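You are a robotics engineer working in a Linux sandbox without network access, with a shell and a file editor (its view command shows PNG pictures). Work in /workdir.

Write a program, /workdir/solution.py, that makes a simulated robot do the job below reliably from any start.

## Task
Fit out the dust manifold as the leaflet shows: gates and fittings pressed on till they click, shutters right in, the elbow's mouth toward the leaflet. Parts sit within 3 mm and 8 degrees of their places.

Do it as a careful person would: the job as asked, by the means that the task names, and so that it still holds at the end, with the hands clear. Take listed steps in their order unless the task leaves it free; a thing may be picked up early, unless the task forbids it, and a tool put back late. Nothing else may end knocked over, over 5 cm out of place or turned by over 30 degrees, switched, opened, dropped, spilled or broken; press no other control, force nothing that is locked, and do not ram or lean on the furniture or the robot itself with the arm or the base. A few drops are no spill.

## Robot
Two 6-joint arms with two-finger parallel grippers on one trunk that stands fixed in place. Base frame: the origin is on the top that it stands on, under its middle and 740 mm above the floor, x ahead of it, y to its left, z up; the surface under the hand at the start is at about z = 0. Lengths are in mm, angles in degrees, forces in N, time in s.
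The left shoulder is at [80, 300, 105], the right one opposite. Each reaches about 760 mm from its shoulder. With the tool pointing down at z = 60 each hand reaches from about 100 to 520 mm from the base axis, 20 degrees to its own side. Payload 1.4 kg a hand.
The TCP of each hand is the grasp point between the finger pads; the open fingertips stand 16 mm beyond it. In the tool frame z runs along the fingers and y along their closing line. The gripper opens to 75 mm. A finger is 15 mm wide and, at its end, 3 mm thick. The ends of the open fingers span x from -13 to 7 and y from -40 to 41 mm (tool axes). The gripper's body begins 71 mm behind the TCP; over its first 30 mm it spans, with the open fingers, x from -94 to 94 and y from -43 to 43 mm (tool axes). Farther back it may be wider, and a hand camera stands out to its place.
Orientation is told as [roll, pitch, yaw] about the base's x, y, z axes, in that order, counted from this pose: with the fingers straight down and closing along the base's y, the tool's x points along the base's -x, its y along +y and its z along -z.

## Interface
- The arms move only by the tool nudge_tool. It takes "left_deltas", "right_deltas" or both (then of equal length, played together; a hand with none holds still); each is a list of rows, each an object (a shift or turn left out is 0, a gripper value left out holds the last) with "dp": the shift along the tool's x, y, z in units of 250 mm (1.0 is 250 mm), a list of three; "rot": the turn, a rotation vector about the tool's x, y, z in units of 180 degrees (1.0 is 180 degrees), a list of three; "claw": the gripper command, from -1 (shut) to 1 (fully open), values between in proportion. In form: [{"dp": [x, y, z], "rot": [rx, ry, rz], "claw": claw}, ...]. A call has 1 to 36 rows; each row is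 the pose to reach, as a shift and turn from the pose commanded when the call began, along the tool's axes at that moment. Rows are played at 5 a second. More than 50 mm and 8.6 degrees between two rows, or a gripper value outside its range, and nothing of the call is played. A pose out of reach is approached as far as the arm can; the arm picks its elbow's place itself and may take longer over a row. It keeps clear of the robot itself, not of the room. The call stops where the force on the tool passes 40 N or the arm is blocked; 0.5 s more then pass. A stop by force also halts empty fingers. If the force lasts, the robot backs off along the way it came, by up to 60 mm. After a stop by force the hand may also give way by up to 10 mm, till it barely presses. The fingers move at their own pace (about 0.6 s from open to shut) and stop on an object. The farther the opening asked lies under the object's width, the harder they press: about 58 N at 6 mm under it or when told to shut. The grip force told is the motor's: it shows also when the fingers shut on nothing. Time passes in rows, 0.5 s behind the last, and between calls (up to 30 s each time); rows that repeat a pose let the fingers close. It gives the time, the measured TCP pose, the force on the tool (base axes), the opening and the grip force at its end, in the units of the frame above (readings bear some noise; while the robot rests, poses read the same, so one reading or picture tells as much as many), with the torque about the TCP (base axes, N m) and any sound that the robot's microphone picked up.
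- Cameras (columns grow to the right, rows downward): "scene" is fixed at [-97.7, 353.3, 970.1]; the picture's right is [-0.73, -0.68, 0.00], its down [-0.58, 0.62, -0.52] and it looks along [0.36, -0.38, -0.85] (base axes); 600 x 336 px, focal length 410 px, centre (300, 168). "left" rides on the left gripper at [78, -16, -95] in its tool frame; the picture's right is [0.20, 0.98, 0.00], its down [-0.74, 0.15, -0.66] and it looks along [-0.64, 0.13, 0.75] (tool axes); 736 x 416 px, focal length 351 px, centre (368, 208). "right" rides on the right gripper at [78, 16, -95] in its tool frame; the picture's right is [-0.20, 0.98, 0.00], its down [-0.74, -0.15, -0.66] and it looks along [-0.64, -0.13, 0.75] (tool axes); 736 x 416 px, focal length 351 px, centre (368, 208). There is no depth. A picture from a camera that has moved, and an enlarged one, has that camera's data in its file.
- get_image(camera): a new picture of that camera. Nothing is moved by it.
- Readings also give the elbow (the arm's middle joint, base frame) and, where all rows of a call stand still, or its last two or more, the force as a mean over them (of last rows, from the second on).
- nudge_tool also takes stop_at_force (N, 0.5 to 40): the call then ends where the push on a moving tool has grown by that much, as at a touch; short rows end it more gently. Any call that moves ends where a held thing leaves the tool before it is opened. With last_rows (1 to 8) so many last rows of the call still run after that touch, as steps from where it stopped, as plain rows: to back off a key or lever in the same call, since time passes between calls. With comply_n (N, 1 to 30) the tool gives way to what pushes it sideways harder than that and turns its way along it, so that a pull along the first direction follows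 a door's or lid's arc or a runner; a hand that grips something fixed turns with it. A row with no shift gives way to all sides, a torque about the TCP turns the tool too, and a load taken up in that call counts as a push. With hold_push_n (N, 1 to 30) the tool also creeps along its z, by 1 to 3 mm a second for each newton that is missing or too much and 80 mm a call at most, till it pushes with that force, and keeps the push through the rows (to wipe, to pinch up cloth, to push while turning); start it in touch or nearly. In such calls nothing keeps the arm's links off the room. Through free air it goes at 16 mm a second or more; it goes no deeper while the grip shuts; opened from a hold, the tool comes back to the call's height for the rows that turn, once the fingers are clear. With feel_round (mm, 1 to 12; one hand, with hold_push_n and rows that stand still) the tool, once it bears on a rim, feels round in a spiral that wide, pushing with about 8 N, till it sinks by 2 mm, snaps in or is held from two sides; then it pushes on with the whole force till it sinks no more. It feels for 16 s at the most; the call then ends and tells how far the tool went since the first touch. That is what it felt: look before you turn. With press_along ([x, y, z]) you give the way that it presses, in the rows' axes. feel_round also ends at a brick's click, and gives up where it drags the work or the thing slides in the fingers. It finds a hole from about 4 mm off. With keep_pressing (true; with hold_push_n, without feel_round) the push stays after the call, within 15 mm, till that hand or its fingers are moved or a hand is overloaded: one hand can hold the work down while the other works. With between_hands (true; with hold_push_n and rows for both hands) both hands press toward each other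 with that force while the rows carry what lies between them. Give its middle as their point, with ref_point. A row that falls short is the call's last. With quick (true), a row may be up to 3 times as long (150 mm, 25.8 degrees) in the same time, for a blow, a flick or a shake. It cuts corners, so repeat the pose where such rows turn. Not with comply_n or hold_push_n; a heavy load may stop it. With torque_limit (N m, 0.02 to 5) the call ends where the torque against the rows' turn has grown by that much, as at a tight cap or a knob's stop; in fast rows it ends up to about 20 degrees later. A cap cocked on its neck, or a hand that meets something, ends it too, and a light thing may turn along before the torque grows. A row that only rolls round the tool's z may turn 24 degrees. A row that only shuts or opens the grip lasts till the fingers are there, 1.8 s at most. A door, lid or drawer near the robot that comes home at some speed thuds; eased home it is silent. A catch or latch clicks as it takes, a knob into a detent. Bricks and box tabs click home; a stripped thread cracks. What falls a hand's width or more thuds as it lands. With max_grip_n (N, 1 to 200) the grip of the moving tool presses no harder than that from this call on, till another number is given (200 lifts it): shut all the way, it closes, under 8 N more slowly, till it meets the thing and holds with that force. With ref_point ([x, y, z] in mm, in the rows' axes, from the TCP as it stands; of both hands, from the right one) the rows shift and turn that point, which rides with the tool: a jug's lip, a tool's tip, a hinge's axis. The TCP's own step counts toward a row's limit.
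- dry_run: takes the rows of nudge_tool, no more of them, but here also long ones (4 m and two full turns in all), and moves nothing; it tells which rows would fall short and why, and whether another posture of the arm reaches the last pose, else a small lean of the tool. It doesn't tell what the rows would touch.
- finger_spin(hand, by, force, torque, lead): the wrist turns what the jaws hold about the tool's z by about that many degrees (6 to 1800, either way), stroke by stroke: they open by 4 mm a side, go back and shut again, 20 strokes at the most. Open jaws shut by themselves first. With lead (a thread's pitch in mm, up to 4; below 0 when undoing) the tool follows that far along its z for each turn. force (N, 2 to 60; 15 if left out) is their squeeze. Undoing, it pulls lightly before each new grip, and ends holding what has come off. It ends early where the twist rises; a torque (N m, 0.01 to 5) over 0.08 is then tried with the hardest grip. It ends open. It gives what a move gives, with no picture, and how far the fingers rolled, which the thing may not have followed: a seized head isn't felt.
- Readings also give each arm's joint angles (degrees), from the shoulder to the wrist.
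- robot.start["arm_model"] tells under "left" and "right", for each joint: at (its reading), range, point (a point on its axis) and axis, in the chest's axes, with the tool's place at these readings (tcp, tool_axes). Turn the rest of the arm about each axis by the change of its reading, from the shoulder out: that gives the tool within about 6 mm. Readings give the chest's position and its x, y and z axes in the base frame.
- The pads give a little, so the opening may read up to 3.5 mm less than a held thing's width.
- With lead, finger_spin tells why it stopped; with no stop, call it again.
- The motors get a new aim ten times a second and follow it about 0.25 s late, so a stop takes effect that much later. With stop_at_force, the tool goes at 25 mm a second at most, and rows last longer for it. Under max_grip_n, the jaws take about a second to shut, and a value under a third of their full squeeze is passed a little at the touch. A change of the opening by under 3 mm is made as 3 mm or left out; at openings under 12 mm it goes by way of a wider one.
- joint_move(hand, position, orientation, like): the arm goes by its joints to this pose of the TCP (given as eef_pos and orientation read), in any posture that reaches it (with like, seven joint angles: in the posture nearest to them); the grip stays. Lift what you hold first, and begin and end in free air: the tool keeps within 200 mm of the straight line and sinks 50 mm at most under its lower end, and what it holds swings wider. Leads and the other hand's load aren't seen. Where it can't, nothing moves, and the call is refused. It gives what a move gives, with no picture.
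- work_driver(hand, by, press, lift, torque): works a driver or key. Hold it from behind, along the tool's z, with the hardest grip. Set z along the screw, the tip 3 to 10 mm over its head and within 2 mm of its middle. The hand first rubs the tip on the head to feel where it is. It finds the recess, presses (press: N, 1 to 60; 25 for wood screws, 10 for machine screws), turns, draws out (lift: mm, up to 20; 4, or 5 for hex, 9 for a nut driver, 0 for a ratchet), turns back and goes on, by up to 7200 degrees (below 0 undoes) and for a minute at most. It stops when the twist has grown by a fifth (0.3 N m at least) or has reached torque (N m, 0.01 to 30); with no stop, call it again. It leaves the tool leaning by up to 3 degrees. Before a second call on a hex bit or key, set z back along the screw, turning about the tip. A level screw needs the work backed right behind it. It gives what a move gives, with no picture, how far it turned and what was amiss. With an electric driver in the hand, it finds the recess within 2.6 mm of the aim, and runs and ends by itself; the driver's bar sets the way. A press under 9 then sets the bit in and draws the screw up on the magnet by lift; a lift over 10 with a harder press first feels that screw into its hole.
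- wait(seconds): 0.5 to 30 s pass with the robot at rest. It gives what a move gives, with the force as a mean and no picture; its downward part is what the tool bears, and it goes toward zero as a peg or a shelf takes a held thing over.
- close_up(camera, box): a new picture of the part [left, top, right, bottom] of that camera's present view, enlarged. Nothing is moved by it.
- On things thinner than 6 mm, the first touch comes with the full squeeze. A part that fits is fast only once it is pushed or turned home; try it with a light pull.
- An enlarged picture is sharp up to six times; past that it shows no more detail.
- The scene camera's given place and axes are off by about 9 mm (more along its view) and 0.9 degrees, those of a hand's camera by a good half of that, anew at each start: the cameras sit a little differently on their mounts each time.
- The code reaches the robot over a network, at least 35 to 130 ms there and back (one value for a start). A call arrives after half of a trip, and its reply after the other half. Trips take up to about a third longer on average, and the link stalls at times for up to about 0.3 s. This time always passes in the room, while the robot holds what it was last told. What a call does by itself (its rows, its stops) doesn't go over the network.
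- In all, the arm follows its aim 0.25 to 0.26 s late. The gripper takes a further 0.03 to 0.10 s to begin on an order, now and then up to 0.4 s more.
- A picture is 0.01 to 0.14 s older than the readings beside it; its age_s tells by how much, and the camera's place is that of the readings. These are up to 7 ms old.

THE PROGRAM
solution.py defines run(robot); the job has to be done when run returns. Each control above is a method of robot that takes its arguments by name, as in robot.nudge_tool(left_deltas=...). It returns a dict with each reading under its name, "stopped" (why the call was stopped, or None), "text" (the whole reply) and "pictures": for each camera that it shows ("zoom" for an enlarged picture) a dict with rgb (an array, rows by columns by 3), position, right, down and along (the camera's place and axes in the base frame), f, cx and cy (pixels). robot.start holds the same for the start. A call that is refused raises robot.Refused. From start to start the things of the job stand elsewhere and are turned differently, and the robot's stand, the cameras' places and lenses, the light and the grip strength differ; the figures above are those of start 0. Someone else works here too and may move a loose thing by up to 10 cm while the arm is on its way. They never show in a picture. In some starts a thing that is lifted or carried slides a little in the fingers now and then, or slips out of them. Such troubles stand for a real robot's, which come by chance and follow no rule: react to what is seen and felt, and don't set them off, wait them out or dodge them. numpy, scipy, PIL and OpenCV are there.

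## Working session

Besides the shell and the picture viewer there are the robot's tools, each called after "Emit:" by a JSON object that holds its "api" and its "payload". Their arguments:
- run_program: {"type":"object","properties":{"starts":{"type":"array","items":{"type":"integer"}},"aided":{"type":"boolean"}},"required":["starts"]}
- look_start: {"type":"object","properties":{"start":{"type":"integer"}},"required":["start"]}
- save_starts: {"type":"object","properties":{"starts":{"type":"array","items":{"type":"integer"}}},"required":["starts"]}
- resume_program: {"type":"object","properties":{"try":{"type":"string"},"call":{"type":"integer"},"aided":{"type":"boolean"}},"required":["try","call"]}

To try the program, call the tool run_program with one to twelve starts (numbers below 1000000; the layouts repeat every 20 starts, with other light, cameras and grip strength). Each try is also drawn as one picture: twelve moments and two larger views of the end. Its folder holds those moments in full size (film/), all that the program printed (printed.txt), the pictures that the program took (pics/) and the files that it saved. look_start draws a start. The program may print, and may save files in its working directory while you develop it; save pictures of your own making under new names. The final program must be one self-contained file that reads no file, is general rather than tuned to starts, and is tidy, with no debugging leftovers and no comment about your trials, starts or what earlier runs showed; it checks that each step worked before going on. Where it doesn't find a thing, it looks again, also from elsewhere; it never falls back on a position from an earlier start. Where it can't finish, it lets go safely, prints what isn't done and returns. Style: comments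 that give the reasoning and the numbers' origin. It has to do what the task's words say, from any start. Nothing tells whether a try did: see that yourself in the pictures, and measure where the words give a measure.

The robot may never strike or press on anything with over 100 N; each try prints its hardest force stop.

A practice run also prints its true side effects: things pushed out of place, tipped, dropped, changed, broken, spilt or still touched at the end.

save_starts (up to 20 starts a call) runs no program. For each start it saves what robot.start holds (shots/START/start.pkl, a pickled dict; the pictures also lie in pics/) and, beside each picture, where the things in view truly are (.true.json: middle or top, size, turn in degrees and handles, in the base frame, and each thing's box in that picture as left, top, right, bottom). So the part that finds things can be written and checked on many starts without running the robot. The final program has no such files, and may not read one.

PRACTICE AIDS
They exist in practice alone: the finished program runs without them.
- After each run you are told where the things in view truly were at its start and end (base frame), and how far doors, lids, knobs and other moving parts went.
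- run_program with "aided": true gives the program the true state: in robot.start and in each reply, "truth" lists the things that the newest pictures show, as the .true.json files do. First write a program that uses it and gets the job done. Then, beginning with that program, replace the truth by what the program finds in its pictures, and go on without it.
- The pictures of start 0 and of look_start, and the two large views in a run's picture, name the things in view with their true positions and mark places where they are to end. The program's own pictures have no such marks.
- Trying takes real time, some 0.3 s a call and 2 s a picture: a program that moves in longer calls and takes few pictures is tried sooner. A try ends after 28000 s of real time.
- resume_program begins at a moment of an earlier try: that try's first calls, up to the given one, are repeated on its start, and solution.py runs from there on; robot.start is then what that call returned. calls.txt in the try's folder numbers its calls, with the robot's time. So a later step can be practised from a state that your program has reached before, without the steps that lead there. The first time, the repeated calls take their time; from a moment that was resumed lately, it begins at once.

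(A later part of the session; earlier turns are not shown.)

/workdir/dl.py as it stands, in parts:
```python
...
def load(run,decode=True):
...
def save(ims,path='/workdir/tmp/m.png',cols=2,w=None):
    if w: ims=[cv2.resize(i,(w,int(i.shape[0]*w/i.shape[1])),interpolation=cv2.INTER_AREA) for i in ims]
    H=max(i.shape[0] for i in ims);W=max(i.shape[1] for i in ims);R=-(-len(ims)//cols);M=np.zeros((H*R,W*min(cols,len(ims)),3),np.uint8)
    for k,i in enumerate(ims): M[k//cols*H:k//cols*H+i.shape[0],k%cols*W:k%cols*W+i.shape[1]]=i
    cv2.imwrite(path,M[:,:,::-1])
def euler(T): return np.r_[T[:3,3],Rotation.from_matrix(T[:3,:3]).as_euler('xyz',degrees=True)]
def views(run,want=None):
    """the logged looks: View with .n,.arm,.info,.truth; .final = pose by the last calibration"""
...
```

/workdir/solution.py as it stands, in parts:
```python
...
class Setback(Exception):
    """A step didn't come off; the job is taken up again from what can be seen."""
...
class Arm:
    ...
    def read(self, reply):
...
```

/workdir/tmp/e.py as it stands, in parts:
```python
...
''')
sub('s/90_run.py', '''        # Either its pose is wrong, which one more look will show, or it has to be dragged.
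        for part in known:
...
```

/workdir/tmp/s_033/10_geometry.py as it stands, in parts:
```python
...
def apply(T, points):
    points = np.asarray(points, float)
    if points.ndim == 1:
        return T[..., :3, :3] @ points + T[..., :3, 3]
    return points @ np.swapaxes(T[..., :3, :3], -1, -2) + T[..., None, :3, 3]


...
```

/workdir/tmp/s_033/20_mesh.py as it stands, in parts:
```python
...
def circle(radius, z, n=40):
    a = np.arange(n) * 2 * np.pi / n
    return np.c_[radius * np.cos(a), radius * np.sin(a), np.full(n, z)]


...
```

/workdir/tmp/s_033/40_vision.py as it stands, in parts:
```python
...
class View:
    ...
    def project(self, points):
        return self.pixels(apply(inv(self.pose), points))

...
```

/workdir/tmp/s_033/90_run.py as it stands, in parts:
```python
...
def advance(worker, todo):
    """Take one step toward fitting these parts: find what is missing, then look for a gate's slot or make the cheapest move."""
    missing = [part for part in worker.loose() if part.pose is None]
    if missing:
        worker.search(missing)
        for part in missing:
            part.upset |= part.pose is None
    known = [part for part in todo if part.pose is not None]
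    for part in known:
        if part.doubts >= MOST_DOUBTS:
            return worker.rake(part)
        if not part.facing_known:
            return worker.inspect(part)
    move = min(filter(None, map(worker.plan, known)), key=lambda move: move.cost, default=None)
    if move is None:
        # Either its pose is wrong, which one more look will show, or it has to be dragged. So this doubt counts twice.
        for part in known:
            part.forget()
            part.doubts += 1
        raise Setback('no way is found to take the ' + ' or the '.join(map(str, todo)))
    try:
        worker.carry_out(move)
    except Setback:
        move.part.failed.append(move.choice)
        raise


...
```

```bash
cd /workdir && python3 - <<'E'
p='s/90_run.py';t=open(p).read()
t=t.replace("""    known = [part for part in todo if part.pose is not None]
    for part in known:
""","""    known = [part for part in todo if part.pose is not None]
    if not known:
        raise Setback(f'the {todo[0]} is not found')
    for part in known:
""").replace("' or the '.join(map(str, todo)))","' or the '.join(map(str, known)))")
open(p,'w').write(t)
E
./build.sh && (python3 -m pyflakes solution.py 2>&1 | head); grep -n -E "dbg|show\(|checkpoint|truth|open\(|pickle|euler\(|\.n\b" solution.py; python3 - <<'E'
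import ast,builtins
src=open('/workdir/solution.py').read();T=ast.parse(src)
names={n.id for n in ast.walk(T) if isinstance(n,ast.Name) and isinstance(n.ctx,ast.Load)}|{n.attr for n in ast.walk(T) if isinstance(n,ast.Attribute) and isinstance(n.ctx,ast.Load)}
defs={n.name for n in ast.walk(T) if isinstance(n,(ast.FunctionDef,ast.ClassDef))}|{n.id for n in ast.walk(T) if isinstance(n,ast.Name) and isinstance(n.ctx,ast.Store)}|{n.attr for n in ast.walk(T) if isinstance(n,ast.Attribute) and isinstance(n.ctx,ast.Store)}
args={a.arg for n in ast.walk(T) if isinstance(n,ast.arguments) for a in n.args+([n.kwarg] if n.kwarg else [])+([n.vararg] if n.vararg else [])}
print('unused',sorted(defs-names))
print('undefined',sorted({n.id for n in ast.walk(T) if isinstance(n,ast.Name) and isinstance(n.ctx,ast.Load)}-defs-args-set(dir(builtins))))
print('longest',max(map(len,src.split('\n'))))
E
grep -n "#" solution.py | grep -v -- "-----" | grep -i -E "trial|start [0-9]|run [0-9]|earlier|tried|layout" 
```

```text
  2204  15762 120219 solution.py
python3.13: No module named pyflakes
996:        angles = Rotation.from_matrix((T @ DOWN)[:3, :3]).as_euler('xyz', degrees=True)
unused ['_', '__str__', 'run']
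undefined ['Rotation', 'copy', 'cv2', 'itertools', 'least_squares', 'np', 'piece', 'refusal', 'setback']
longest 144
787:    # Collars in a row don't tell the roll about that row, so several rolls are tried.
```

Emit:
{"api": "run_program", "payload": {"starts": [100,101,102,103,104,105,106,107,108,109]}}

```text
start 100: the program ran to its end; ended at 1684 s after 807 calls; force stops 0; side effects: none; picture: runs/034_start100/film.png
truly, at the start (base frame, mm): gate shutter middle [188.0, -39.0, 10.0], turned -106.0 degrees; gate shutter middle [143.0, -113.0, 10.0], turned -89.0 degrees; gate shutter middle [287.0, 322.0, 10.0], turned -50.0 degrees; gate shutter middle [263.0, -348.0, 10.0], turned -163.0 degrees; red blast gate middle [300.0, -145.0, 25.0], turned 83.0 degrees; black elbow middle [436.0, 252.0, 23.0], turned -33.0 degrees; yellow blast gate middle [287.0, 23.0, 25.0], turned 131.0 degrees; grey reducer middle [487.0, -432.0, 21.0], turned 97.0 degrees; green blast gate middle [181.0, -231.0, 25.0], turned -157.0 degrees; blanking cap middle [420.0, -344.0, 12.0], turned -159.0 degrees; leaflet middle [611.0, -88.0, 133.0], turned -90.0 degrees; model slat middle [296.0, 559.0, 5.0], turned 0.0 degrees; pointed infill middle [450.0, -596.0, 10.0], turned 0.0 degrees; pointed infill middle [330.0, -596.0, 10.0], turned 0.0 degrees; under bar middle [388.0, -646.0, 10.0], turned 0.0 degrees; under bar middle [388.0, -690.0, 10.0], turned 0.0 degrees
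truly, at the end (base frame, mm): gate shutter middle [408.0, -235.0, 88.0], turned -90.0 degrees; gate shutter middle [408.0, -55.0, 88.0], turned -90.0 degrees; gate shutter middle [408.0, -145.0, 88.0], turned -90.0 degrees; red blast gate middle [420.0, 35.0, 82.0], turned -90.0 degrees; black elbow middle [430.0, 35.0, 126.0], turned -90.0 degrees; yellow blast gate middle [420.0, -55.0, 82.0], turned -90.0 degrees; grey reducer middle [420.0, -55.0, 120.0], turned -139.0 degrees; green blast gate middle [420.0, -145.0, 82.0], turned -90.0 degrees; ribbed hose cuff middle [420.0, -145.0, 116.0], turned 123.0 degrees; blue blast gate middle [420.0, -235.0, 82.0], turned -90.0 degrees; blanking cap middle [420.0, -235.0, 101.0], turned 124.0 degrees; pointed infill middle [330.0, -596.0, 10.0], turned 0.0 degrees; pointed infill middle [450.0, -596.0, 10.0], turned 0.0 degrees; under bar middle [388.0, -646.0, 10.0], turned 0.0 degrees; halved infill middle [215.0, -680.0, 10.0], turned -90.0 degrees; under bar middle [388.0, -690.0, 10.0], turned 0.0 degrees
The green gate has come off.
Setback: the right arm finds no way.
The manifold is fitted out.

start 101: the program ran to its end; ended at 1932 s after 873 calls; force stops 0; side effects: none; picture: runs/034_start101/film.png
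truly, at the start (base frame, mm): gate shutter middle [271.0, 31.0, 10.0], turned -110.0 degrees; gate shutter middle [265.0, -89.0, 10.0], turned -77.0 degrees; gate shutter middle [244.0, 349.0, 10.0], turned 33.0 degrees; gate shutter middle [323.0, -339.0, 10.0], turned -58.0 degrees; red blast gate middle [345.0, -177.0, 25.0], turned -157.0 degrees; black elbow middle [522.0, 278.0, 23.0], turned 101.0 degrees; yellow blast gate middle [366.0, -13.0, 25.0], turned -94.0 degrees; grey reducer middle [484.0, -423.0, 21.0], turned 38.0 degrees; green blast gate middle [245.0, -192.0, 25.0], turned 126.0 degrees; ribbed hose cuff middle [231.0, 238.0, 27.0], turned -167.0 degrees; blue blast gate middle [357.0, 170.0, 25.0], turned 168.0 degrees; blanking cap middle [267.0, -489.0, 12.0], turned -75.0 degrees; pointed infill middle [380.0, -546.0, 10.0], turned 0.0 degrees; pointed infill middle [500.0, -546.0, 10.0], turned 0.0 degrees; under bar middle [438.0, -596.0, 10.0], turned 0.0 degrees; leaflet middle [656.0, -70.0, 133.0], turned -89.0 degrees
truly, at the end (base frame, mm): gate shutter middle [458.0, 85.0, 88.0], turned -90.0 degrees; gate shutter middle [458.0, -185.0, 88.0], turned -90.0 degrees; gate shutter middle [458.0, -5.0, 88.0], turned -90.0 degrees; gate shutter middle [458.0, -95.0, 88.0], turned -90.0 degrees; red blast gate middle [470.0, 85.0, 82.0], turned -90.0 degrees; black elbow middle [480.0, 85.0, 126.0], turned -89.0 degrees; yellow blast gate middle [470.0, -5.0, 82.0], turned -90.0 degrees; grey reducer middle [470.0, -5.0, 120.0], turned -136.0 degrees; green blast gate middle [470.0, -95.0, 82.0], turned -90.0 degrees; ribbed hose cuff middle [470.0, -95.0, 116.0], turned 150.0 degrees; blue blast gate middle [470.0, -185.0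, 82.0], turned -90.0 degrees; blanking cap middle [470.0, -185.0, 101.0], turned -89.0 degrees; pointed infill middle [380.0, -546.0, 10.0], turned 0.0 degrees; model slat middle [346.0, 609.0, 5.0], turned 0.0 degrees; halved infill middle [265.0, -630.0, 10.0], turned -90.0 degrees; under bar middle [438.0, -596.0, 10.0], turned 0.0 degrees
Setback: the right arm was stopped: stopped in row 6 (right hand): the held thing left the tool; the commanded pose is now the measured one.
Setback: the right arm was stopped: stopped in row 9 (right hand): the held thing left the tool; the commanded pose is now the measured one.
Setback: the right arm was stopped: stopped in row 11 (right hand): the held thing left the tool; the commanded pose is now the measured one.
Setback: the right arm was stopped: stopped in row 7 (right hand): the held thing left the tool; the commanded pose is now the measured one.
Setback: the left arm was stopped: stopped in row 5 (left hand): the held thing left the tool; the commanded pose is now the measured one.
Setback: the black elbow is not where it was.
Setback: the black elbow is not where it was.
Setback: the left arm was stopped: stopped in row 7 (left hand): the held thing left the tool; the commanded pose is now the measured one.
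The manifold is fitted out.

start 102: the program ran to its end; ended at 1468 s after 701 calls; force stops 0; side effects: none; picture: runs/034_start102/film.png
truly, at the start (base frame, mm): gate shutter middle [242.0, 118.0, 10.0], turned 2.0 degrees; gate shutter middle [226.0, -28.0, 10.0], turned -87.0 degrees; gate shutter middle [311.0, 427.0, 10.0], turned -84.0 degrees; gate shutter middle [260.0, -316.0, 10.0], turned -178.0 degrees; red blast gate middle [339.0, -58.0, 25.0], turned -80.0 degrees; black elbow middle [428.0, 340.0, 23.0], turned -41.0 degrees; yellow blast gate middle [363.0, 97.0, 25.0], turned 45.0 degrees; grey reducer middle [452.0, -198.0, 21.0], turned 11.0 degrees; green blast gate middle [353.0, -173.0, 25.0], turned 113.0 degrees; ribbed hose cuff middle [522.0, 438.0, 27.0], turned 92.0 degrees; blue blast gate middle [255.0, 249.0, 25.0], turned -132.0 degrees; blanking cap middle [503.0, -345.0, 12.0], turned 126.0 degrees; pointed infill middle [380.0, -446.0, 10.0], turned 0.0 degrees; pointed infill middle [500.0, -446.0, 10.0], turned 0.0 degrees; under bar middle [438.0, -496.0, 10.0], turned 0.0 degrees; under bar middle [438.0, -540.0, 10.0], turned 0.0 degrees
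truly, at the end (base frame, mm): gate shutter middle [458.0, -85.0, 88.0], turned -90.0 degrees; gate shutter middle [458.0, 95.0, 88.0], turned -90.0 degrees; gate shutter middle [458.0, 185.0, 88.0], turned -90.0 degrees; gate shutter middle [458.0, 5.0, 88.0], turned -90.0 degrees; red blast gate middle [470.0, 185.0, 82.0], turned -90.0 degrees; black elbow middle [480.0, 185.0, 126.0], turned -89.0 degrees; yellow blast gate middle [470.0, 95.0, 82.0], turned -90.0 degrees; grey reducer middle [470.0, 95.0, 120.0], turned 180.0 degrees; green blast gate middle [470.0, 5.0, 82.0], turned -90.0 degrees; ribbed hose cuff middle [470.0, 5.0, 116.0], turned 76.0 degrees; blue blast gate middle [470.0, -85.0, 82.0], turned -90.0 degrees; blanking cap middle [470.0, -85.0, 101.0], turned 140.0 degrees; pointed infill middle [380.0, -446.0, 10.0], turned 0.0 degrees; halved infill middle [265.0, -530.0, 10.0], turned -90.0 degrees; under bar middle [438.0, -496.0, 10.0], turned 0.0 degrees; under bar middle [438.0, -540.0, 10.0], turned 0.0 degrees
The blue gate has come off.
Setback: the steel shutter is not where it was.
The manifold is fitted out.

start 103: the program ran to its end; ended at 1829 s after 840 calls; force stops 0; side effects: none; picture: runs/034_start103/film.png
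truly, at the start (base frame, mm): gate shutter middle [262.0, 51.0, 10.0], turned 79.0 degrees; gate shutter middle [192.0, -36.0, 10.0], turned -81.0 degrees; gate shutter middle [238.0, 305.0, 10.0], turned -42.0 degrees; gate shutter middle [266.0, -397.0, 10.0], turned 62.0 degrees; red blast gate middle [279.0, -148.0, 25.0], turned 48.0 degrees; black elbow middle [465.0, 301.0, 23.0], turned 60.0 degrees; yellow blast gate middle [290.0, 148.0, 25.0], turned -117.0 degrees; grey reducer middle [531.0, -282.0, 21.0], turned 125.0 degrees; green blast gate middle [215.0, -250.0, 25.0], turned 139.0 degrees; ribbed hose cuff middle [330.0, 297.0, 27.0], turned -117.0 degrees; blue blast gate middle [154.0, 183.0, 25.0], turned 117.0 degrees; blanking cap middle [417.0, -376.0, 12.0], turned 44.0 degrees; pointed infill middle [450.0, -496.0, 10.0], turned 0.0 degrees; pointed infill middle [330.0, -496.0, 10.0], turned 0.0 degrees; under bar middle [388.0, -546.0, 10.0], turned 0.0 degrees; under bar middle [388.0, -590.0, 10.0], turned 0.0 degrees
truly, at the end (base frame, mm): gate shutter middle [408.0, -135.0, 88.0], turned -90.0 degrees; gate shutter middle [408.0, 135.0, 88.0], turned -89.0 degrees; gate shutter middle [408.0, 45.0, 88.0], turned -90.0 degrees; gate shutter middle [408.0, -45.0, 88.0], turned -90.0 degrees; red blast gate middle [420.0, 135.0, 82.0], turned -89.0 degrees; black elbow middle [430.0, 135.0, 126.0], turned -89.0 degrees; yellow blast gate middle [420.0, 45.0, 82.0], turned -90.0 degrees; grey reducer middle [420.0, 45.0, 120.0], turned -165.0 degrees; green blast gate middle [420.0, -45.0, 82.0], turned -90.0 degrees; ribbed hose cuff middle [420.0, -45.0, 116.0], turned -124.0 degrees; blue blast gate middle [420.0, -135.0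, 82.0], turned -90.0 degrees; blanking cap middle [420.0, -135.0, 101.0], turned 58.0 degrees; pointed infill middle [330.0, -496.0, 10.0], turned 0.0 degrees; under bar middle [388.0, -546.0, 10.0], turned 0.0 degrees; pointed infill middle [450.0, -496.0, 10.0], turned 0.0 degrees; halved infill middle [215.0, -580.0, 10.0], turned -90.0 degrees
Setback: the right arm was stopped: stopped in row 5 (right hand): the held thing left the tool; the commanded pose is now the measured one.
Setback: the orange cuff is not where it was.
Setback: the right arm was stopped: stopped in row 5 (right hand): the held thing left the tool; the commanded pose is now the measured one.
Setback: the right arm was stopped: stopped in row 5 (right hand): the held thing left the tool; the commanded pose is now the measured one.
Setback: the right arm was stopped: stopped in row 13 (right hand): the held thing left the tool; the commanded pose is now the measured one.
The manifold is fitted out.

start 104: the program ran to its end; ended at 1890 s after 887 calls; force stops 0; side effects: none; picture: runs/034_start104/film.png
truly, at the start (base frame, mm): gate shutter middle [260.0, 61.0, 10.0], turned -73.0 degrees; gate shutter middle [188.0, -59.0, 10.0], turned -101.0 degrees; gate shutter middle [164.0, 224.0, 10.0], turned 10.0 degrees; gate shutter middle [161.0, -239.0, 10.0], turned -101.0 degrees; red blast gate middle [319.0, -25.0, 25.0], turned 175.0 degrees; black elbow middle [391.0, 367.0, 23.0], turned 27.0 degrees; yellow blast gate middle [277.0, 199.0, 25.0], turned 124.0 degrees; grey reducer middle [318.0, -321.0, 21.0], turned -166.0 degrees; green blast gate middle [298.0, -143.0, 25.0], turned -110.0 degrees; ribbed hose cuff middle [282.0, 310.0,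 27.0], turned 62.0 degrees; blue blast gate middle [404.0, 260.0, 25.0], turned 156.0 degrees; blanking cap middle [411.0, -395.0, 12.0], turned -84.0 degrees; pointed infill middle [450.0, -496.0, 10.0], turned 0.0 degrees; pointed infill middle [330.0, -496.0, 10.0], turned 0.0 degrees; under bar middle [388.0, -546.0, 10.0], turned 0.0 degrees; under bar middle [388.0, -590.0, 10.0], turned 0.0 degrees
truly, at the end (base frame, mm): gate shutter middle [408.0, -135.0, 88.0], turned -90.0 degrees; gate shutter middle [408.0, 135.0, 88.0], turned -90.0 degrees; gate shutter middle [408.0, -45.0, 88.0], turned -90.0 degrees; gate shutter middle [408.0, 45.0, 88.0], turned -90.0 degrees; red blast gate middle [420.0, 135.0, 82.0], turned -90.0 degrees; black elbow middle [430.0, 135.0, 126.0], turned -90.0 degrees; yellow blast gate middle [420.0, 45.0, 82.0], turned -90.0 degrees; grey reducer middle [420.0, 45.0, 120.0], turned -156.0 degrees; green blast gate middle [420.0, -45.0, 82.0], turned -90.0 degrees; ribbed hose cuff middle [420.0, -45.0, 116.0], turned -99.0 degrees; blue blast gate middle [420.0, -135.0, 82.0], turned -90.0 degrees; blanking cap middle [420.0, -135.0, 101.0], turned -82.0 degrees; pointed infill middle [330.0, -496.0, 10.0], turned 0.0 degrees; under bar middle [388.0, -546.0, 10.0], turned 0.0 degrees; pointed infill middle [450.0, -496.0, 10.0], turned 0.0 degrees; halved infill middle [215.0, -580.0, 10.0], turned -90.0 degrees
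Setback: the right arm was stopped: stopped in row 5 (right hand): the held thing left the tool; the commanded pose is now the measured one.
Setback: the fingers missed the steel shutter.
Setback: the steel shutter is not where it was.
Setback: the left arm was stopped: stopped in row 4 (left hand): the held thing left the tool; the commanded pose is now the measured one.
The manifold is fitted out.

start 105: the program ran to its end; ended at 5704 s after 2482 calls; force stops 0; side effects: none; picture: runs/034_start105/film.png
truly, at the start (base frame, mm): gate shutter middle [178.0, 68.0, 10.0], turned -89.0 degrees; gate shutter middle [168.0, -83.0, 10.0], turned -79.0 degrees; gate shutter middle [257.0, 385.0, 10.0], turned -95.0 degrees; gate shutter middle [6.0, -153.0, 10.0], turned -143.0 degrees; red blast gate middle [281.0, -65.0, 25.0], turned 127.0 degrees; black elbow middle [567.0, 355.0, 23.0], turned 100.0 degrees; yellow blast gate middle [275.0, 95.0, 25.0], turned 72.0 degrees; grey reducer middle [498.0, -214.0, 21.0], turned 36.0 degrees; green blast gate middle [228.0, -167.0, 25.0], turned 177.0 degrees; ribbed hose cuff middle [129.0, 140.0, 27.0], turned 171.0 degrees; blue blast gate middle [274.0, 242.0, 25.0], turned -170.0 degrees; blanking cap middle [277.0, -423.0, 12.0], turned 111.0 degrees; pointed infill middle [400.0, -496.0, 10.0], turned 0.0 degrees; pointed infill middle [280.0, -496.0, 10.0], turned 0.0 degrees; leaflet middle [552.0, 55.0, 133.0], turned -90.0 degrees; under bar middle [338.0, -546.0, 10.0], turned 0.0 degrees
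truly, at the end (base frame, mm): gate shutter middle [358.0, 135.0, 88.0], turned -90.0 degrees; gate shutter middle [358.0, 45.0, 88.0], turned -90.0 degrees; red blast gate middle [370.0, 135.0, 82.0], turned -90.0 degrees; black elbow middle [351.0, 660.0, 24.0], turned 109.0 degrees; yellow blast gate middle [370.0, 45.0, 82.0], turned -90.0 degrees; grey reducer middle [370.0, 45.0, 120.0], turned 126.0 degrees; green blast gate middle [370.0, -45.0, 82.0], turned -90.0 degrees; ribbed hose cuff middle [370.0, -45.0, 116.0], turned 142.0 degrees; pointed infill middle [280.0, -496.0, 10.0], turned 0.0 degrees; under bar middle [338.0, -546.0, 10.0], turned 0.0 degrees; pointed infill middle [400.0, -496.0, 10.0], turned 0.0 degrees; under bar middle [338.0, -590.0, 10.0], turned 0.0 degrees; halved infill middle [165.0, -580.0, 10.0], turned -90.0 degrees; frame stile middle [328.0, -642.0, 10.0], turned 0.0 degrees; model slat middle [243.0, 674.0, 5.0], turned 10.0 degrees; frame stile middle [328.0, -698.0, 10.0], turned 0.0 degrees
Setback: the right arm was stopped: stopped in row 6 (right hand): the held thing left the tool; the commanded pose is now the measured one.
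Setback: the left arm was stopped: stopped in row 5 (left hand): the held thing left the tool; the commanded pose is now the measured one.
Setback: the left arm was stopped: stopped in row 5 (left hand): the held thing left the tool; the commanded pose is now the measured one.
Setback: the black elbow is not found.
Setback: the black elbow is not found.
Setback: the black elbow is not found.
Setback: the black elbow is not found.
Setback: the black elbow is not found.
Setback: the black elbow is not found.
Setback: the black elbow is not found.
Setback: the black elbow is not found.
Setback: the black elbow is not found.
Setback: the black elbow is not found.
Setback: the black elbow is not found.
Setback: the black elbow is not found.
Setback: the black elbow is not found.
Setback: the black elbow is not found.
Setback: the black elbow is not found.
Setback: the black elbow is not found.
Setback: the black elbow is not found.
Setback: the black elbow is not found.
Setback: the black elbow is not found.
Setback: the black elbow is not found.
Setback: the black elbow is not found.
Setback: the black elbow is not found.
Setback: the black elbow is not found.
Setback: the black elbow is not found.
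Setback: the black elbow is not found.
Setback: the black elbow is not found.
Setback: the black elbow is not found.
Setback: the black elbow is not found.
Giving up: there were too many setbacks.
Not done: 1 black elbow not fitted; the shutter at the red port was not seen to be right in; the shutter at the yellow port was not seen to be right in; the shutter at the green port was not seen to be right in; the shutter at the blue port was not seen to be right in.

start 106: the program ran to its end; ended at 2122 s after 1010 calls; force stops 0; side effects: none; picture: runs/034_start106/film.png
truly, at the start (base frame, mm): gate shutter middle [327.0, 78.0, 10.0], turned -96.0 degrees; gate shutter middle [213.0, -21.0, 10.0], turned 178.0 degrees; gate shutter middle [311.0, 442.0, 10.0], turned 25.0 degrees; gate shutter middle [274.0, -219.0, 10.0], turned -152.0 degrees; red blast gate middle [325.0, -18.0, 25.0], turned 153.0 degrees; yellow blast gate middle [337.0, 238.0, 25.0], turned -101.0 degrees; grey reducer middle [499.0, -384.0, 21.0], turned -177.0 degrees; green blast gate middle [439.0, -208.0, 25.0], turned -63.0 degrees; ribbed hose cuff middle [188.0, 198.0, 27.0], turned -54.0 degrees; blue blast gate middle [449.0, 322.0, 25.0], turned -42.0 degrees; blanking cap middle [550.0, -250.0, 12.0], turned -4.0 degrees; pointed infill middle [380.0, -446.0, 10.0], turned 0.0 degrees; pointed infill middle [500.0, -446.0, 10.0], turned 0.0 degrees; under bar middle [438.0, -496.0, 10.0], turned 0.0 degrees; under bar middle [438.0, -540.0, 10.0], turned 0.0 degrees; frame stile middle [428.0, -592.0, 10.0], turned 0.0 degrees
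truly, at the end (base frame, mm): gate shutter middle [458.0, 95.0, 88.0], turned -90.0 degrees; gate shutter middle [458.0, 185.0, 88.0], turned -90.0 degrees; gate shutter middle [458.0, -85.0, 88.0], turned -90.0 degrees; gate shutter middle [458.0, 5.0, 88.0], turned -90.0 degrees; red blast gate middle [470.0, 185.0, 82.0], turned -90.0 degrees; black elbow middle [480.0, 185.0, 126.0], turned -90.0 degrees; yellow blast gate middle [470.0, 95.0, 82.0], turned -90.0 degrees; grey reducer middle [470.0, 95.0, 120.0], turned -163.0 degrees; green blast gate middle [470.0, 5.0, 82.0], turned -90.0 degrees; ribbed hose cuff middle [470.0, 5.0, 116.0], turned 170.0 degrees; blue blast gate middle [470.0, -85.0, 82.0], turned -90.0 degrees; blanking cap middle [470.0, -85.0, 101.0], turned 27.0 degrees; pointed infill middle [380.0, -446.0, 10.0], turned 0.0 degrees; under bar middle [438.0, -496.0, 10.0], turned 0.0 degrees; under bar middle [438.0, -540.0, 10.0], turned 0.0 degrees; pointed infill middle [500.0, -446.0, 10.0], turned 0.0 degrees
Setback: the right arm was stopped: stopped in row 5 (right hand): the held thing left the tool; the commanded pose is now the measured one.
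Setback: the right arm was stopped: stopped in row 6 (right hand): the held thing left the tool; the commanded pose is now the measured one.
Setback: the right arm was stopped: stopped in row 1 (right hand): the held thing left the tool; the commanded pose is now the measured one.
Setback: the black elbow cannot be made out in the hand.
Setback: the black elbow is not where it was.
Setback: the black elbow is not where it was.
Setback: the black elbow is not where it was.
Setback: the black elbow is not where it was.
Setback: the black elbow has slid too far in the fingers.
Setback: the left arm was stopped: stopped in row 9 (left hand): the held thing left the tool; the commanded pose is now the measured one.
Setback: the left arm was stopped: stopped in row 10 (left hand): the held thing left the tool; the commanded pose is now the measured one.
Setback: the right arm was stopped: stopped in row 4 (right hand): the held thing left the tool; the commanded pose is now the measured one.
The manifold is fitted out.

start 107: the program ran to its end; ended at 1472 s after 709 calls; force stops 0; side effects: none; picture: runs/034_start107/film.png
truly, at the start (base frame, mm): gate shutter middle [348.0, -28.0, 10.0], turned -62.0 degrees; gate shutter middle [271.0, -195.0, 10.0], turned 18.0 degrees; gate shutter middle [218.0, 307.0, 10.0], turned 60.0 degrees; gate shutter middle [303.0, -312.0, 10.0], turned -89.0 degrees; red blast gate middle [392.0, -138.0, 25.0], turned -17.0 degrees; black elbow middle [523.0, 284.0, 23.0], turned 153.0 degrees; grey reducer middle [574.0, -320.0, 21.0], turned -137.0 degrees; green blast gate middle [407.0, -331.0, 25.0], turned -26.0 degrees; ribbed hose cuff middle [354.0, 255.0, 27.0], turned -64.0 degrees; blue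 blast gate middle [206.0, 108.0, 25.0], turned -54.0 degrees; blanking cap middle [443.0, -444.0, 12.0], turned 38.0 degrees; pointed infill middle [380.0, -546.0, 10.0], turned 0.0 degrees; pointed infill middle [500.0, -546.0, 10.0], turned 0.0 degrees; under bar middle [438.0, -596.0, 10.0], turned 0.0 degrees; model slat middle [346.0, 609.0, 5.0], turned 0.0 degrees; leaflet middle [656.0, -45.0, 133.0], turned -88.0 degrees
truly, at the end (base frame, mm): gate shutter middle [458.0, -185.0, 88.0], turned -90.0 degrees; gate shutter middle [458.0, -95.0, 88.0], turned -90.0 degrees; gate shutter middle [458.0, -5.0, 88.0], turned -90.0 degrees; red blast gate middle [470.0, 85.0, 82.0], turned -90.0 degrees; black elbow middle [480.0, 85.0, 126.0], turned -89.0 degrees; yellow blast gate middle [470.0, -5.0, 82.0], turned -90.0 degrees; grey reducer middle [470.0, -5.0, 120.0], turned -179.0 degrees; green blast gate middle [470.0, -95.0, 82.0], turned -90.0 degrees; ribbed hose cuff middle [470.0, -95.0, 116.0], turned -132.0 degrees; blue blast gate middle [470.0, -185.0, 82.0], turned -90.0 degrees; blanking cap middle [470.0, -185.0, 101.0], turned 126.0 degrees; pointed infill middle [380.0, -546.0, 10.0], turned 0.0 degrees; model slat middle [346.0, 609.0, 5.0], turned 0.0 degrees; under bar middle [438.0, -596.0, 10.0], turned 0.0 degrees; pointed infill middle [500.0, -546.0, 10.0], turned 0.0 degrees; halved infill middle [265.0, -630.0, 10.0], turned -90.0 degrees
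The manifold is fitted out.

start 108: the program ran to its end; ended at 1867 s after 899 calls; force stops 0; side effects: none; picture: runs/034_start108/film.png
truly, at the start (base frame, mm): gate shutter middle [205.0, -62.0, 10.0], turned -81.0 degrees; gate shutter middle [165.0, -158.0, 10.0], turned 80.0 degrees; gate shutter middle [126.0, 201.0, 10.0], turned -179.0 degrees; gate shutter middle [320.0, -381.0, 10.0], turned -133.0 degrees; red blast gate middle [312.0, -258.0, 25.0], turned -160.0 degrees; black elbow middle [436.0, 211.0, 23.0], turned -109.0 degrees; yellow blast gate middle [232.0, 25.0, 25.0], turned -107.0 degrees; grey reducer middle [166.0, -269.0, 21.0], turned 39.0 degrees; green blast gate middle [446.0, -387.0, 25.0], turned -62.0 degrees; ribbed hose cuff middle [330.0, 283.0, 27.0], turned 65.0 degrees; blue blast gate middle [336.0, 98.0, 25.0], turned 45.0 degrees; leaflet middle [612.0, -118.0, 133.0], turned -88.0 degrees; model slat middle [296.0, 559.0, 5.0], turned 0.0 degrees; pointed infill middle [450.0, -596.0, 10.0], turned 0.0 degrees; model slat middle [304.0, 606.0, 5.0], turned 0.0 degrees; under bar middle [388.0, -646.0, 10.0], turned 0.0 degrees
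truly, at the end (base frame, mm): gate shutter middle [408.0, 35.0, 88.0], turned -90.0 degrees; gate shutter middle [408.0, -235.0, 88.0], turned -90.0 degrees; gate shutter middle [407.0, -55.0, 88.0], turned -90.0 degrees; gate shutter middle [408.0, -145.0, 88.0], turned -90.0 degrees; red blast gate middle [420.0, 35.0, 82.0], turned -90.0 degrees; black elbow middle [430.0, 35.0, 126.0], turned -90.0 degrees; yellow blast gate middle [420.0, -55.0, 82.0], turned -90.0 degrees; grey reducer middle [420.0, -55.0, 120.0], turned 153.0 degrees; green blast gate middle [420.0, -145.0, 82.0], turned -91.0 degrees; ribbed hose cuff middle [420.0, -145.0, 116.0], turned 24.0 degrees; blue blast gate middle [420.0, -235.0, 82.0], turned -90.0 degrees; blanking cap middle [420.0, -235.0, 101.0], turned -62.0 degrees; model slat middle [296.0, 559.0, 5.0], turned 0.0 degrees; pointed infill middle [330.0, -596.0, 10.0], turned 0.0 degrees; model slat middle [304.0, 606.0, 5.0], turned 0.0 degrees; pointed infill middle [450.0, -596.0, 10.0], turned 0.0 degrees
Setback: the right arm was stopped: stopped in row 7 (right hand): the held thing left the tool; the commanded pose is now the measured one.
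Setback: the yellow gate cannot be made out in the hand.
Setback: the yellow gate is not where it was.
Setback: the left arm was stopped: stopped in row 9 (left hand): the held thing left the tool; the commanded pose is now the measured one.
Setback: the left arm was stopped: stopped in row 5 (left hand): the held thing left the tool; the commanded pose is now the measured one.
The manifold is fitted out.

start 109: the program ran to its end; ended at 1778 s after 870 calls; force stops 0; side effects: none; picture: runs/034_start109/film.png
truly, at the start (base frame, mm): gate shutter middle [256.0, -73.0, 10.0], turned -89.0 degrees; gate shutter middle [252.0, -138.0, 10.0], turned -88.0 degrees; gate shutter middle [291.0, 239.0, 10.0], turned 154.0 degrees; gate shutter middle [349.0, -445.0, 10.0], turned -121.0 degrees; red blast gate middle [386.0, -185.0, 25.0], turned 126.0 degrees; black elbow middle [524.0, 261.0, 23.0], turned 78.0 degrees; yellow blast gate middle [267.0, 22.0, 25.0], turned 17.0 degrees; grey reducer middle [584.0, -507.0, 21.0], turned -76.0 degrees; green blast gate middle [435.0, -357.0, 25.0], turned -90.0 degrees; ribbed hose cuff middle [380.0, 260.0, 27.0], turned -32.0 degrees; blue blast gate middle [330.0, 123.0, 25.0], turned -54.0 degrees; blanking cap middle [326.0, -310.0, 12.0], turned -72.0 degrees; model slat middle [346.0, 559.0, 5.0], turned 0.0 degrees; pointed infill middle [380.0, -596.0, 10.0], turned 0.0 degrees; model slat middle [354.0, 606.0, 5.0], turned 0.0 degrees; pointed infill middle [500.0, -596.0, 10.0], turned 0.0 degrees
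truly, at the end (base frame, mm): gate shutter middle [458.0, -145.0, 88.0], turned -90.0 degrees; gate shutter middle [458.0, 35.0, 88.0], turned -90.0 degrees; gate shutter middle [458.0, -235.0, 88.0], turned -90.0 degrees; red blast gate middle [470.0, 35.0, 82.0], turned -90.0 degrees; black elbow middle [480.0, 35.0, 126.0], turned -89.0 degrees; grey reducer middle [470.0, -55.0, 120.0], turned 163.0 degrees; green blast gate middle [470.0, -145.0, 82.0], turned -90.0 degrees; ribbed hose cuff middle [470.0, -145.0, 116.0], turned -76.0 degrees; blue blast gate middle [470.0, -235.0, 82.0], turned -90.0 degrees; blanking cap middle [470.0, -235.0, 101.0], turned 17.0 degrees; model slat middle [346.0, 559.0, 5.0], turned 0.0 degrees; pointed infill middle [380.0, -596.0, 10.0], turned 0.0 degrees; model slat middle [354.0, 606.0, 5.0], turned 0.0 degrees; forked post middle [180.0, 611.0, 10.0], turned 0.0 degrees; model slat middle [342.0, 653.0, 5.0], turned 0.0 degrees; pointed infill middle [500.0, -596.0, 10.0], turned 0.0 degrees
Setback: the steel shutter is not where it was.
Setback: the steel shutter does not go into its seat.
Setback: the orange cuff is not where it was.
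The manifold is fitted out.
```

```bash
cd /workdir && cp solution.py tmp/solution_034.py && ls runs/034_start100 && ls runs/034_start100/pics | tail -8 && python3 - <<'E'
from PIL import Image, ImageDraw
import glob
W=Image.new('RGB',(4*368,3*208))
for r,s in enumerate((100,107,109)):
    f=sorted(glob.glob(f'/workdir/runs/034_start{s}/pics/*.png'),key=lambda p:int(p.split('/')[-1].split('_')[0]))[-4:]
    for c,p in enumerate(f):
        im=Image.open(p).convert('RGB').resize((368,208));ImageDraw.Draw(im).text((3,3),f'{s} '+p.split('/')[-1],fill=(255,0,255));W.paste(im,(c*368,r*208))
W.save('/workdir/tmp/m.png')
E
```

```text
calls.txt
film
film.png
pics
printed.txt
solution.py
855_zoom.json
855_zoom.png
858_zoom.json
858_zoom.png
861_zoom.json
861_zoom.png
866_zoom.json
866_zoom.png
```

View /workdir/tmp/m.png

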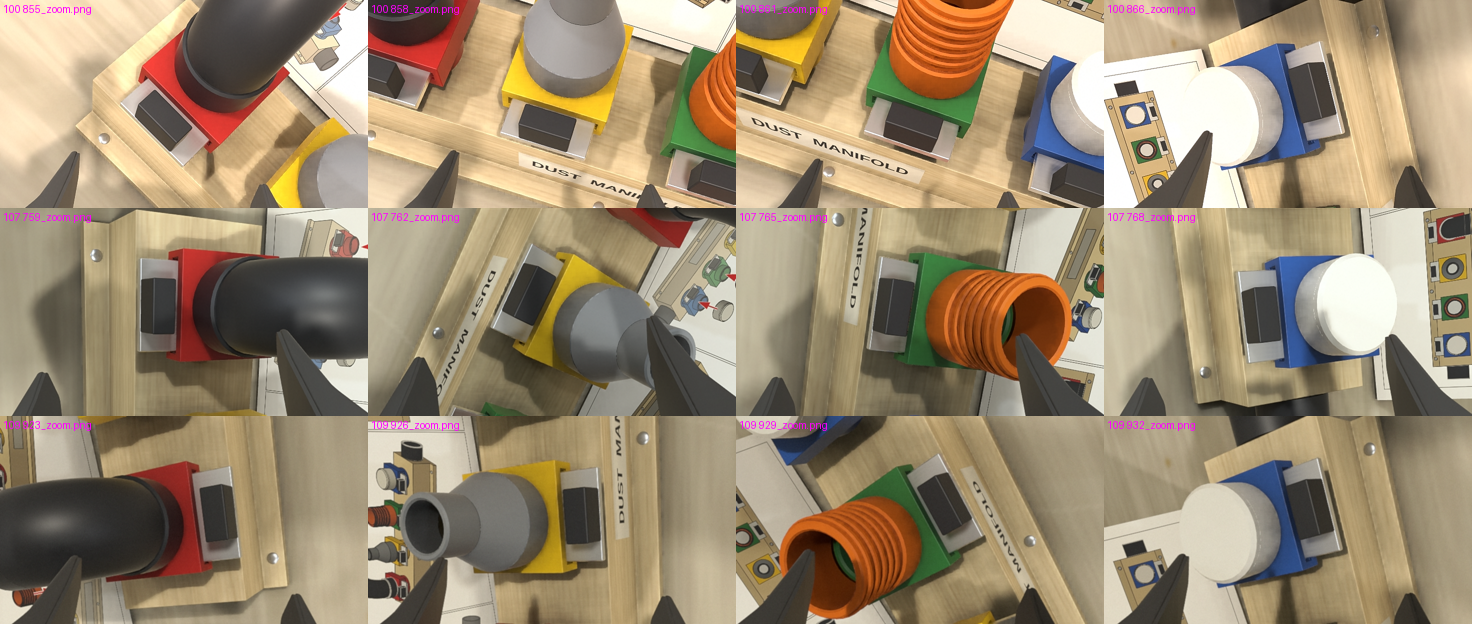

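View /workdir/runs/034_start105/film.png

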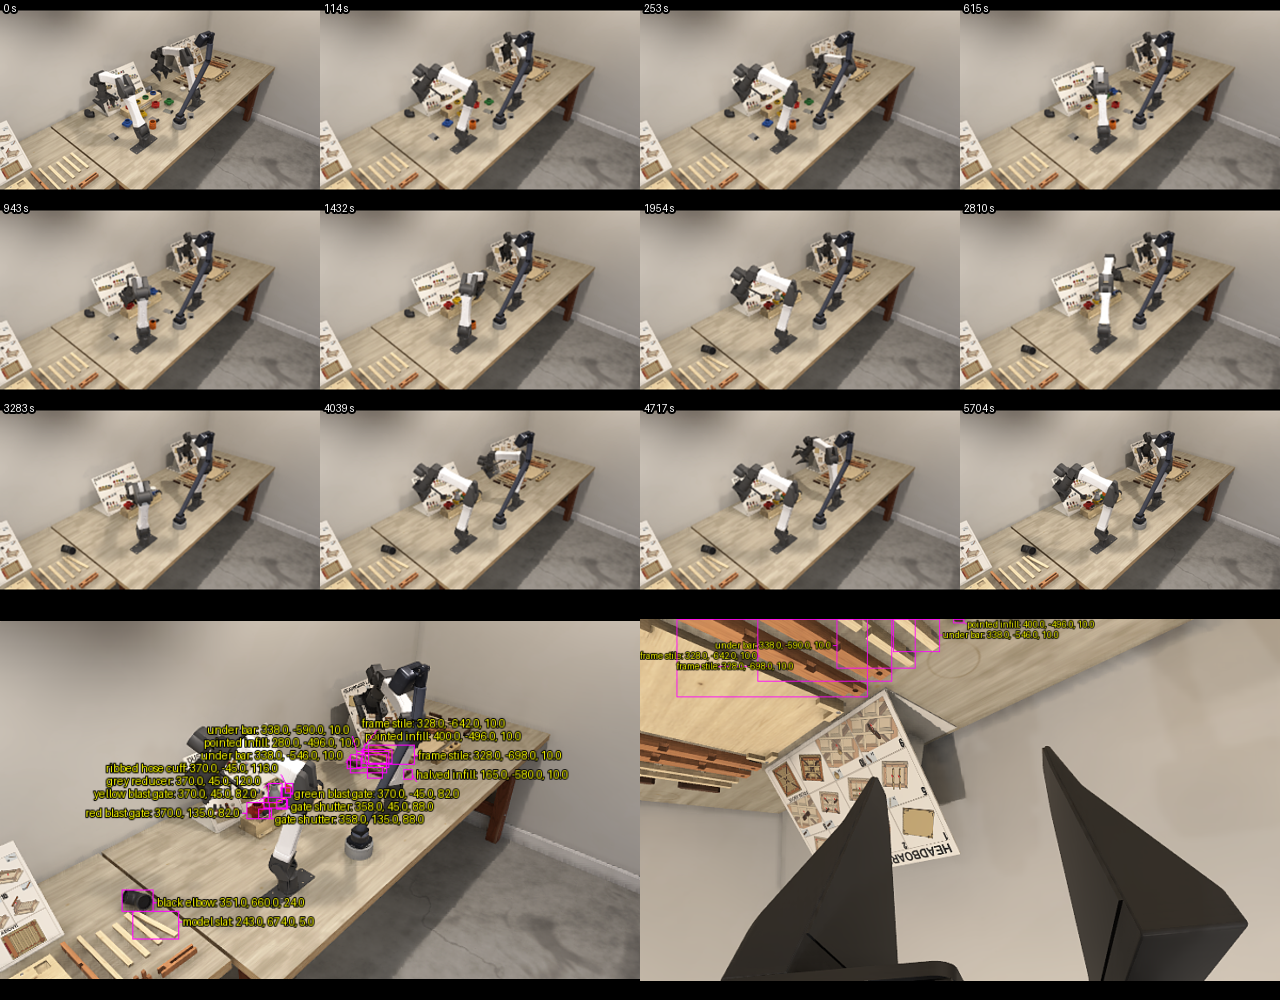

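```bash
cd /workdir && head -3 runs/034_start105/calls.txt | cut -c1-200; grep -n -i "left the tool" runs/034_start105/calls.txt | cut -c1-260; sed -n '800,870p' runs/034_start105/calls.txt | cut -c1-110 | awk 'NR%6==0'; cat runs/034_start105/printed.txt | head -5; ls runs/034_start105/pics | wc -l; cat $(ls runs/034_start105/pics/*.json | head -1) | head -c 600
```

```text
1 4.2 s get_image
2 5.8 s nudge_tool
3 7.2 s joint_move
805 1750.7 s nudge_tool
811 1760.9 s nudge_tool
817 1773.7 s nudge_tool
823 1787.1 s nudge_tool
829 1800.0 s get_image
835 1817.9 s nudge_tool
841 1831.3 s nudge_tool
847 1847.8 s nudge_tool
853 1859.7 s get_image
859 1874.8 s nudge_tool
865 1889.0 s nudge_tool
Setback: the right arm was stopped: stopped in row 6 (right hand): the held thing left the tool; the commanded pose is now the measured one.
Setback: the left arm was stopped: stopped in row 5 (left hand): the held thing left the tool; the commanded pose is now the measured one.
Setback: the left arm was stopped: stopped in row 5 (left hand): the held thing left the tool; the commanded pose is now the measured one.
Setback: the black elbow is not found.
Setback: the black elbow is not found.
1142
{"position": [321.5, 277.4, 215.3], "right": [-0.2104, 0.9775, -0.012], "down": [0.742, 0.1675, 0.6492], "along": [0.6366, 0.1277, -0.7605], "f": 351.1, "cx": 368.0, "cy": 208.0, "age_s": 0.029}
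```

```bash
cd /workdir && python3 - <<'E'
from PIL import Image, ImageDraw
import glob,json
f=sorted(glob.glob('/workdir/runs/034_start105/pics/*.png'),key=lambda p:int(p.split('/')[-1].split('_')[0]))
z=[i for i,p in enumerate(f) if 'zoom' in p]
print([f[i].split('/')[-1] for i in z[-6:]])
sel=f[z[-1]-5:z[-1]+7]
W=Image.new('RGB',(4*368,3*208))
for k,p in enumerate(sel):
    j=json.load(open(p[:-3]+'json'))
    im=Image.open(p).convert('RGB').resize((368,208)).rotate(180);ImageDraw.Draw(im).text((3,3),p.split('/')[-1]+str(j['position']),fill=(255,0,255));W.paste(im,(k%4*368,k//4*208))
W.save('/workdir/tmp/m.png')
E
grep -n -E "close_up|joint_move" runs/034_start105/calls.txt | awk -F: '$1>760 && $1<960' | cut -d: -f2 | tr '\n' ';'
```

```text
['838_zoom.png', '843_zoom.png', '865_zoom.png', '869_zoom.png', '879_zoom.png', '898_zoom.png']
775 1687.0 s close_up;780 1698.8 s close_up;802 1741.7 s close_up;806 1750.8 s close_up;815 1767.5 s close_up;834 1810.9 s close_up;838 1823.8 s joint_move;840 1827.0 s joint_move;
```

View /workdir/tmp/m.png

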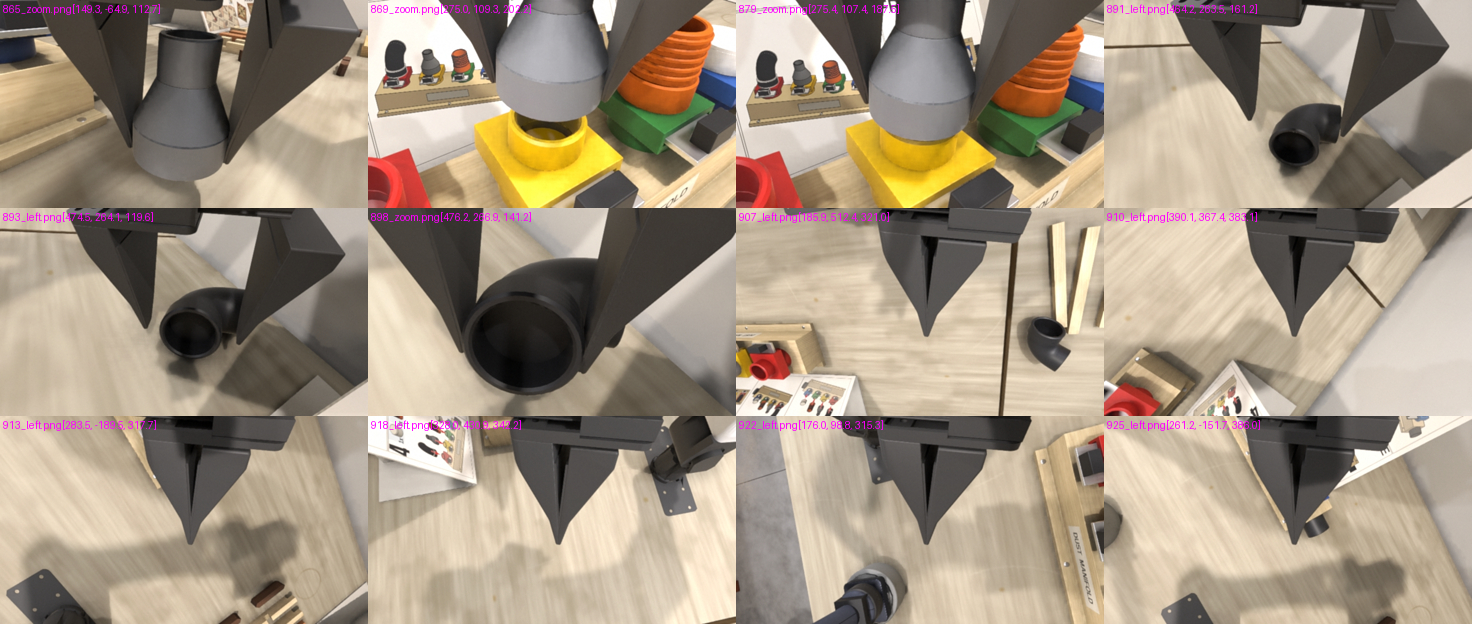

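```bash
cd /workdir && export OMP_NUM_THREADS=1 OPENBLAS_NUM_THREADS=1 && sed -n '40,80p' dl.py; cat > tmp/t114.py <<'E'
exec(open('/workdir/dl.py').read())
ims=[]
for v in views('033_start76',{755,759}):
    im=np.ascontiguousarray(v.rgb.copy())
    for d,c in ((300,(255,0,0)),(315,(0,200,0)),(330,(0,0,255))):
        for u in v.project(apply(v.manifold,[(d,y,0) for y in range(-600,-200,12)])): cv2.circle(im,tuple(np.int_(np.clip(u,-999,9999)).tolist()),1,c,-1)
    ims.append(im);print(euler(v.manifold))
save(ims)
E
python3 tmp/t114.py
```

```text
def calviews(run):
    """views with the pose given by the run's last calibration"""
    L=load(run,False);cal=[e[2] for e in L if e[1]=='note:calib'][-1];V=views(run);things={}
    for e in L:
        for t in e[3].get('truth',[]): things[(t['name'],tuple(t['centre']))]=t
    for v in V:
        k=int(v.side<0);x=cal['values'][9*k:9*k+9]
        v.pose=tool_pose(v.side,v.info['bare']+x[:6])@twist(np.r_[0,0,0,x[6:]],np.zeros(3))@cal['mounts'][k];v.things=list(things.values())
    return V
def kind_of(name):
    for key,k,c in (('shutter','shutter','steel'),('gate','gate',name.split()[0]),('elbow','elbow','black'),('reducer','reducer','grey'),('cuff','cuff','orange'),('blanking','cap','white')):
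        if key in name: return k,c
    return None,None
def silhouette(v,mesh,P):
    m=np.zeros(v.blind.shape,np.uint8)
    for tri in np.round(v.pixels(mesh.facing(inv(v.pose)@P))*8).astype(np.int32): cv2.fillConvexPoly(m,tri,1,8,3)
    return m
class FakeArm(Arm):
    def __init__(s,side): s.side=side;s.name='left' if side>0 else 'right';s.offset=np.zeros(6);s.part=s.grip=s.mount=None;s.opening=2.;s.bare=home(s)
def all_parts(K): return sum(make_stages(K),[])
def fake_scout(run,K):
    L=load(run,False);cal=[e[2] for e in L if e[1]=='note:calib'][-1];V=calviews(run)
    arms=[FakeArm(1),FakeArm(-1)]
    for k,a in enumerate(arms): a.mount=cal['mounts'][k];a.offset=cal['values'][9*k:9*k+6];a.lens=View(dict(f=V[0].f,cx=368,cy=208,rgb=np.zeros((416,736,3),np.uint8)),np.eye(4))
    S=Planner(arms,all_parts(K));S.calibration.values=cal['values'];S.calibration.sightings=[(0,)]*5+[(1,)]*5
    class F: pass
    fits=[]
    for v in V:
        if v.phase=='cal': f=F();f.view=v;f.pose=v.manifold;fits.append(f)
    S.leaflet=placed(find_leaflet(fits[:10]),LEAFLET)
    return S,V
def pose_arms(S,v):
    a=S.arms[int(v.side<0)];a.bare=v.info['bare'];a.opening=v.info['opening'];o=a.partner;o.bare=home(o)-o.offset;return a
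def restore(run,label=None,K=None):
    st=[e[2]['state'] for e in load(run,False) if e[1]=='note:checkpoint' and (label is None or e[2]['label']==label)][-1]
    K=K or make_kinds();arms=[FakeArm(1),FakeArm(-1)];S=Worker(arms,all_parts(K))
    for a,s in zip(arms,st['arms']):
        vars(a).update(s);a.part=None if s['held'] is None else S.parts[s['held']];a.lens=View(dict(f=s['f'],cx=368,cy=208,rgb=np.zeros((416,736,3),np.uint8)),np.eye(4))
    for p,s in zip(S.parts,st['parts']):
        vars(p).update(s)
        vars(p).pop("port",None)
[ 494.63 -224.09    0.      0.      0.      3.68]
[ 494.63 -224.09    0.      0.      0.      3.68]
```

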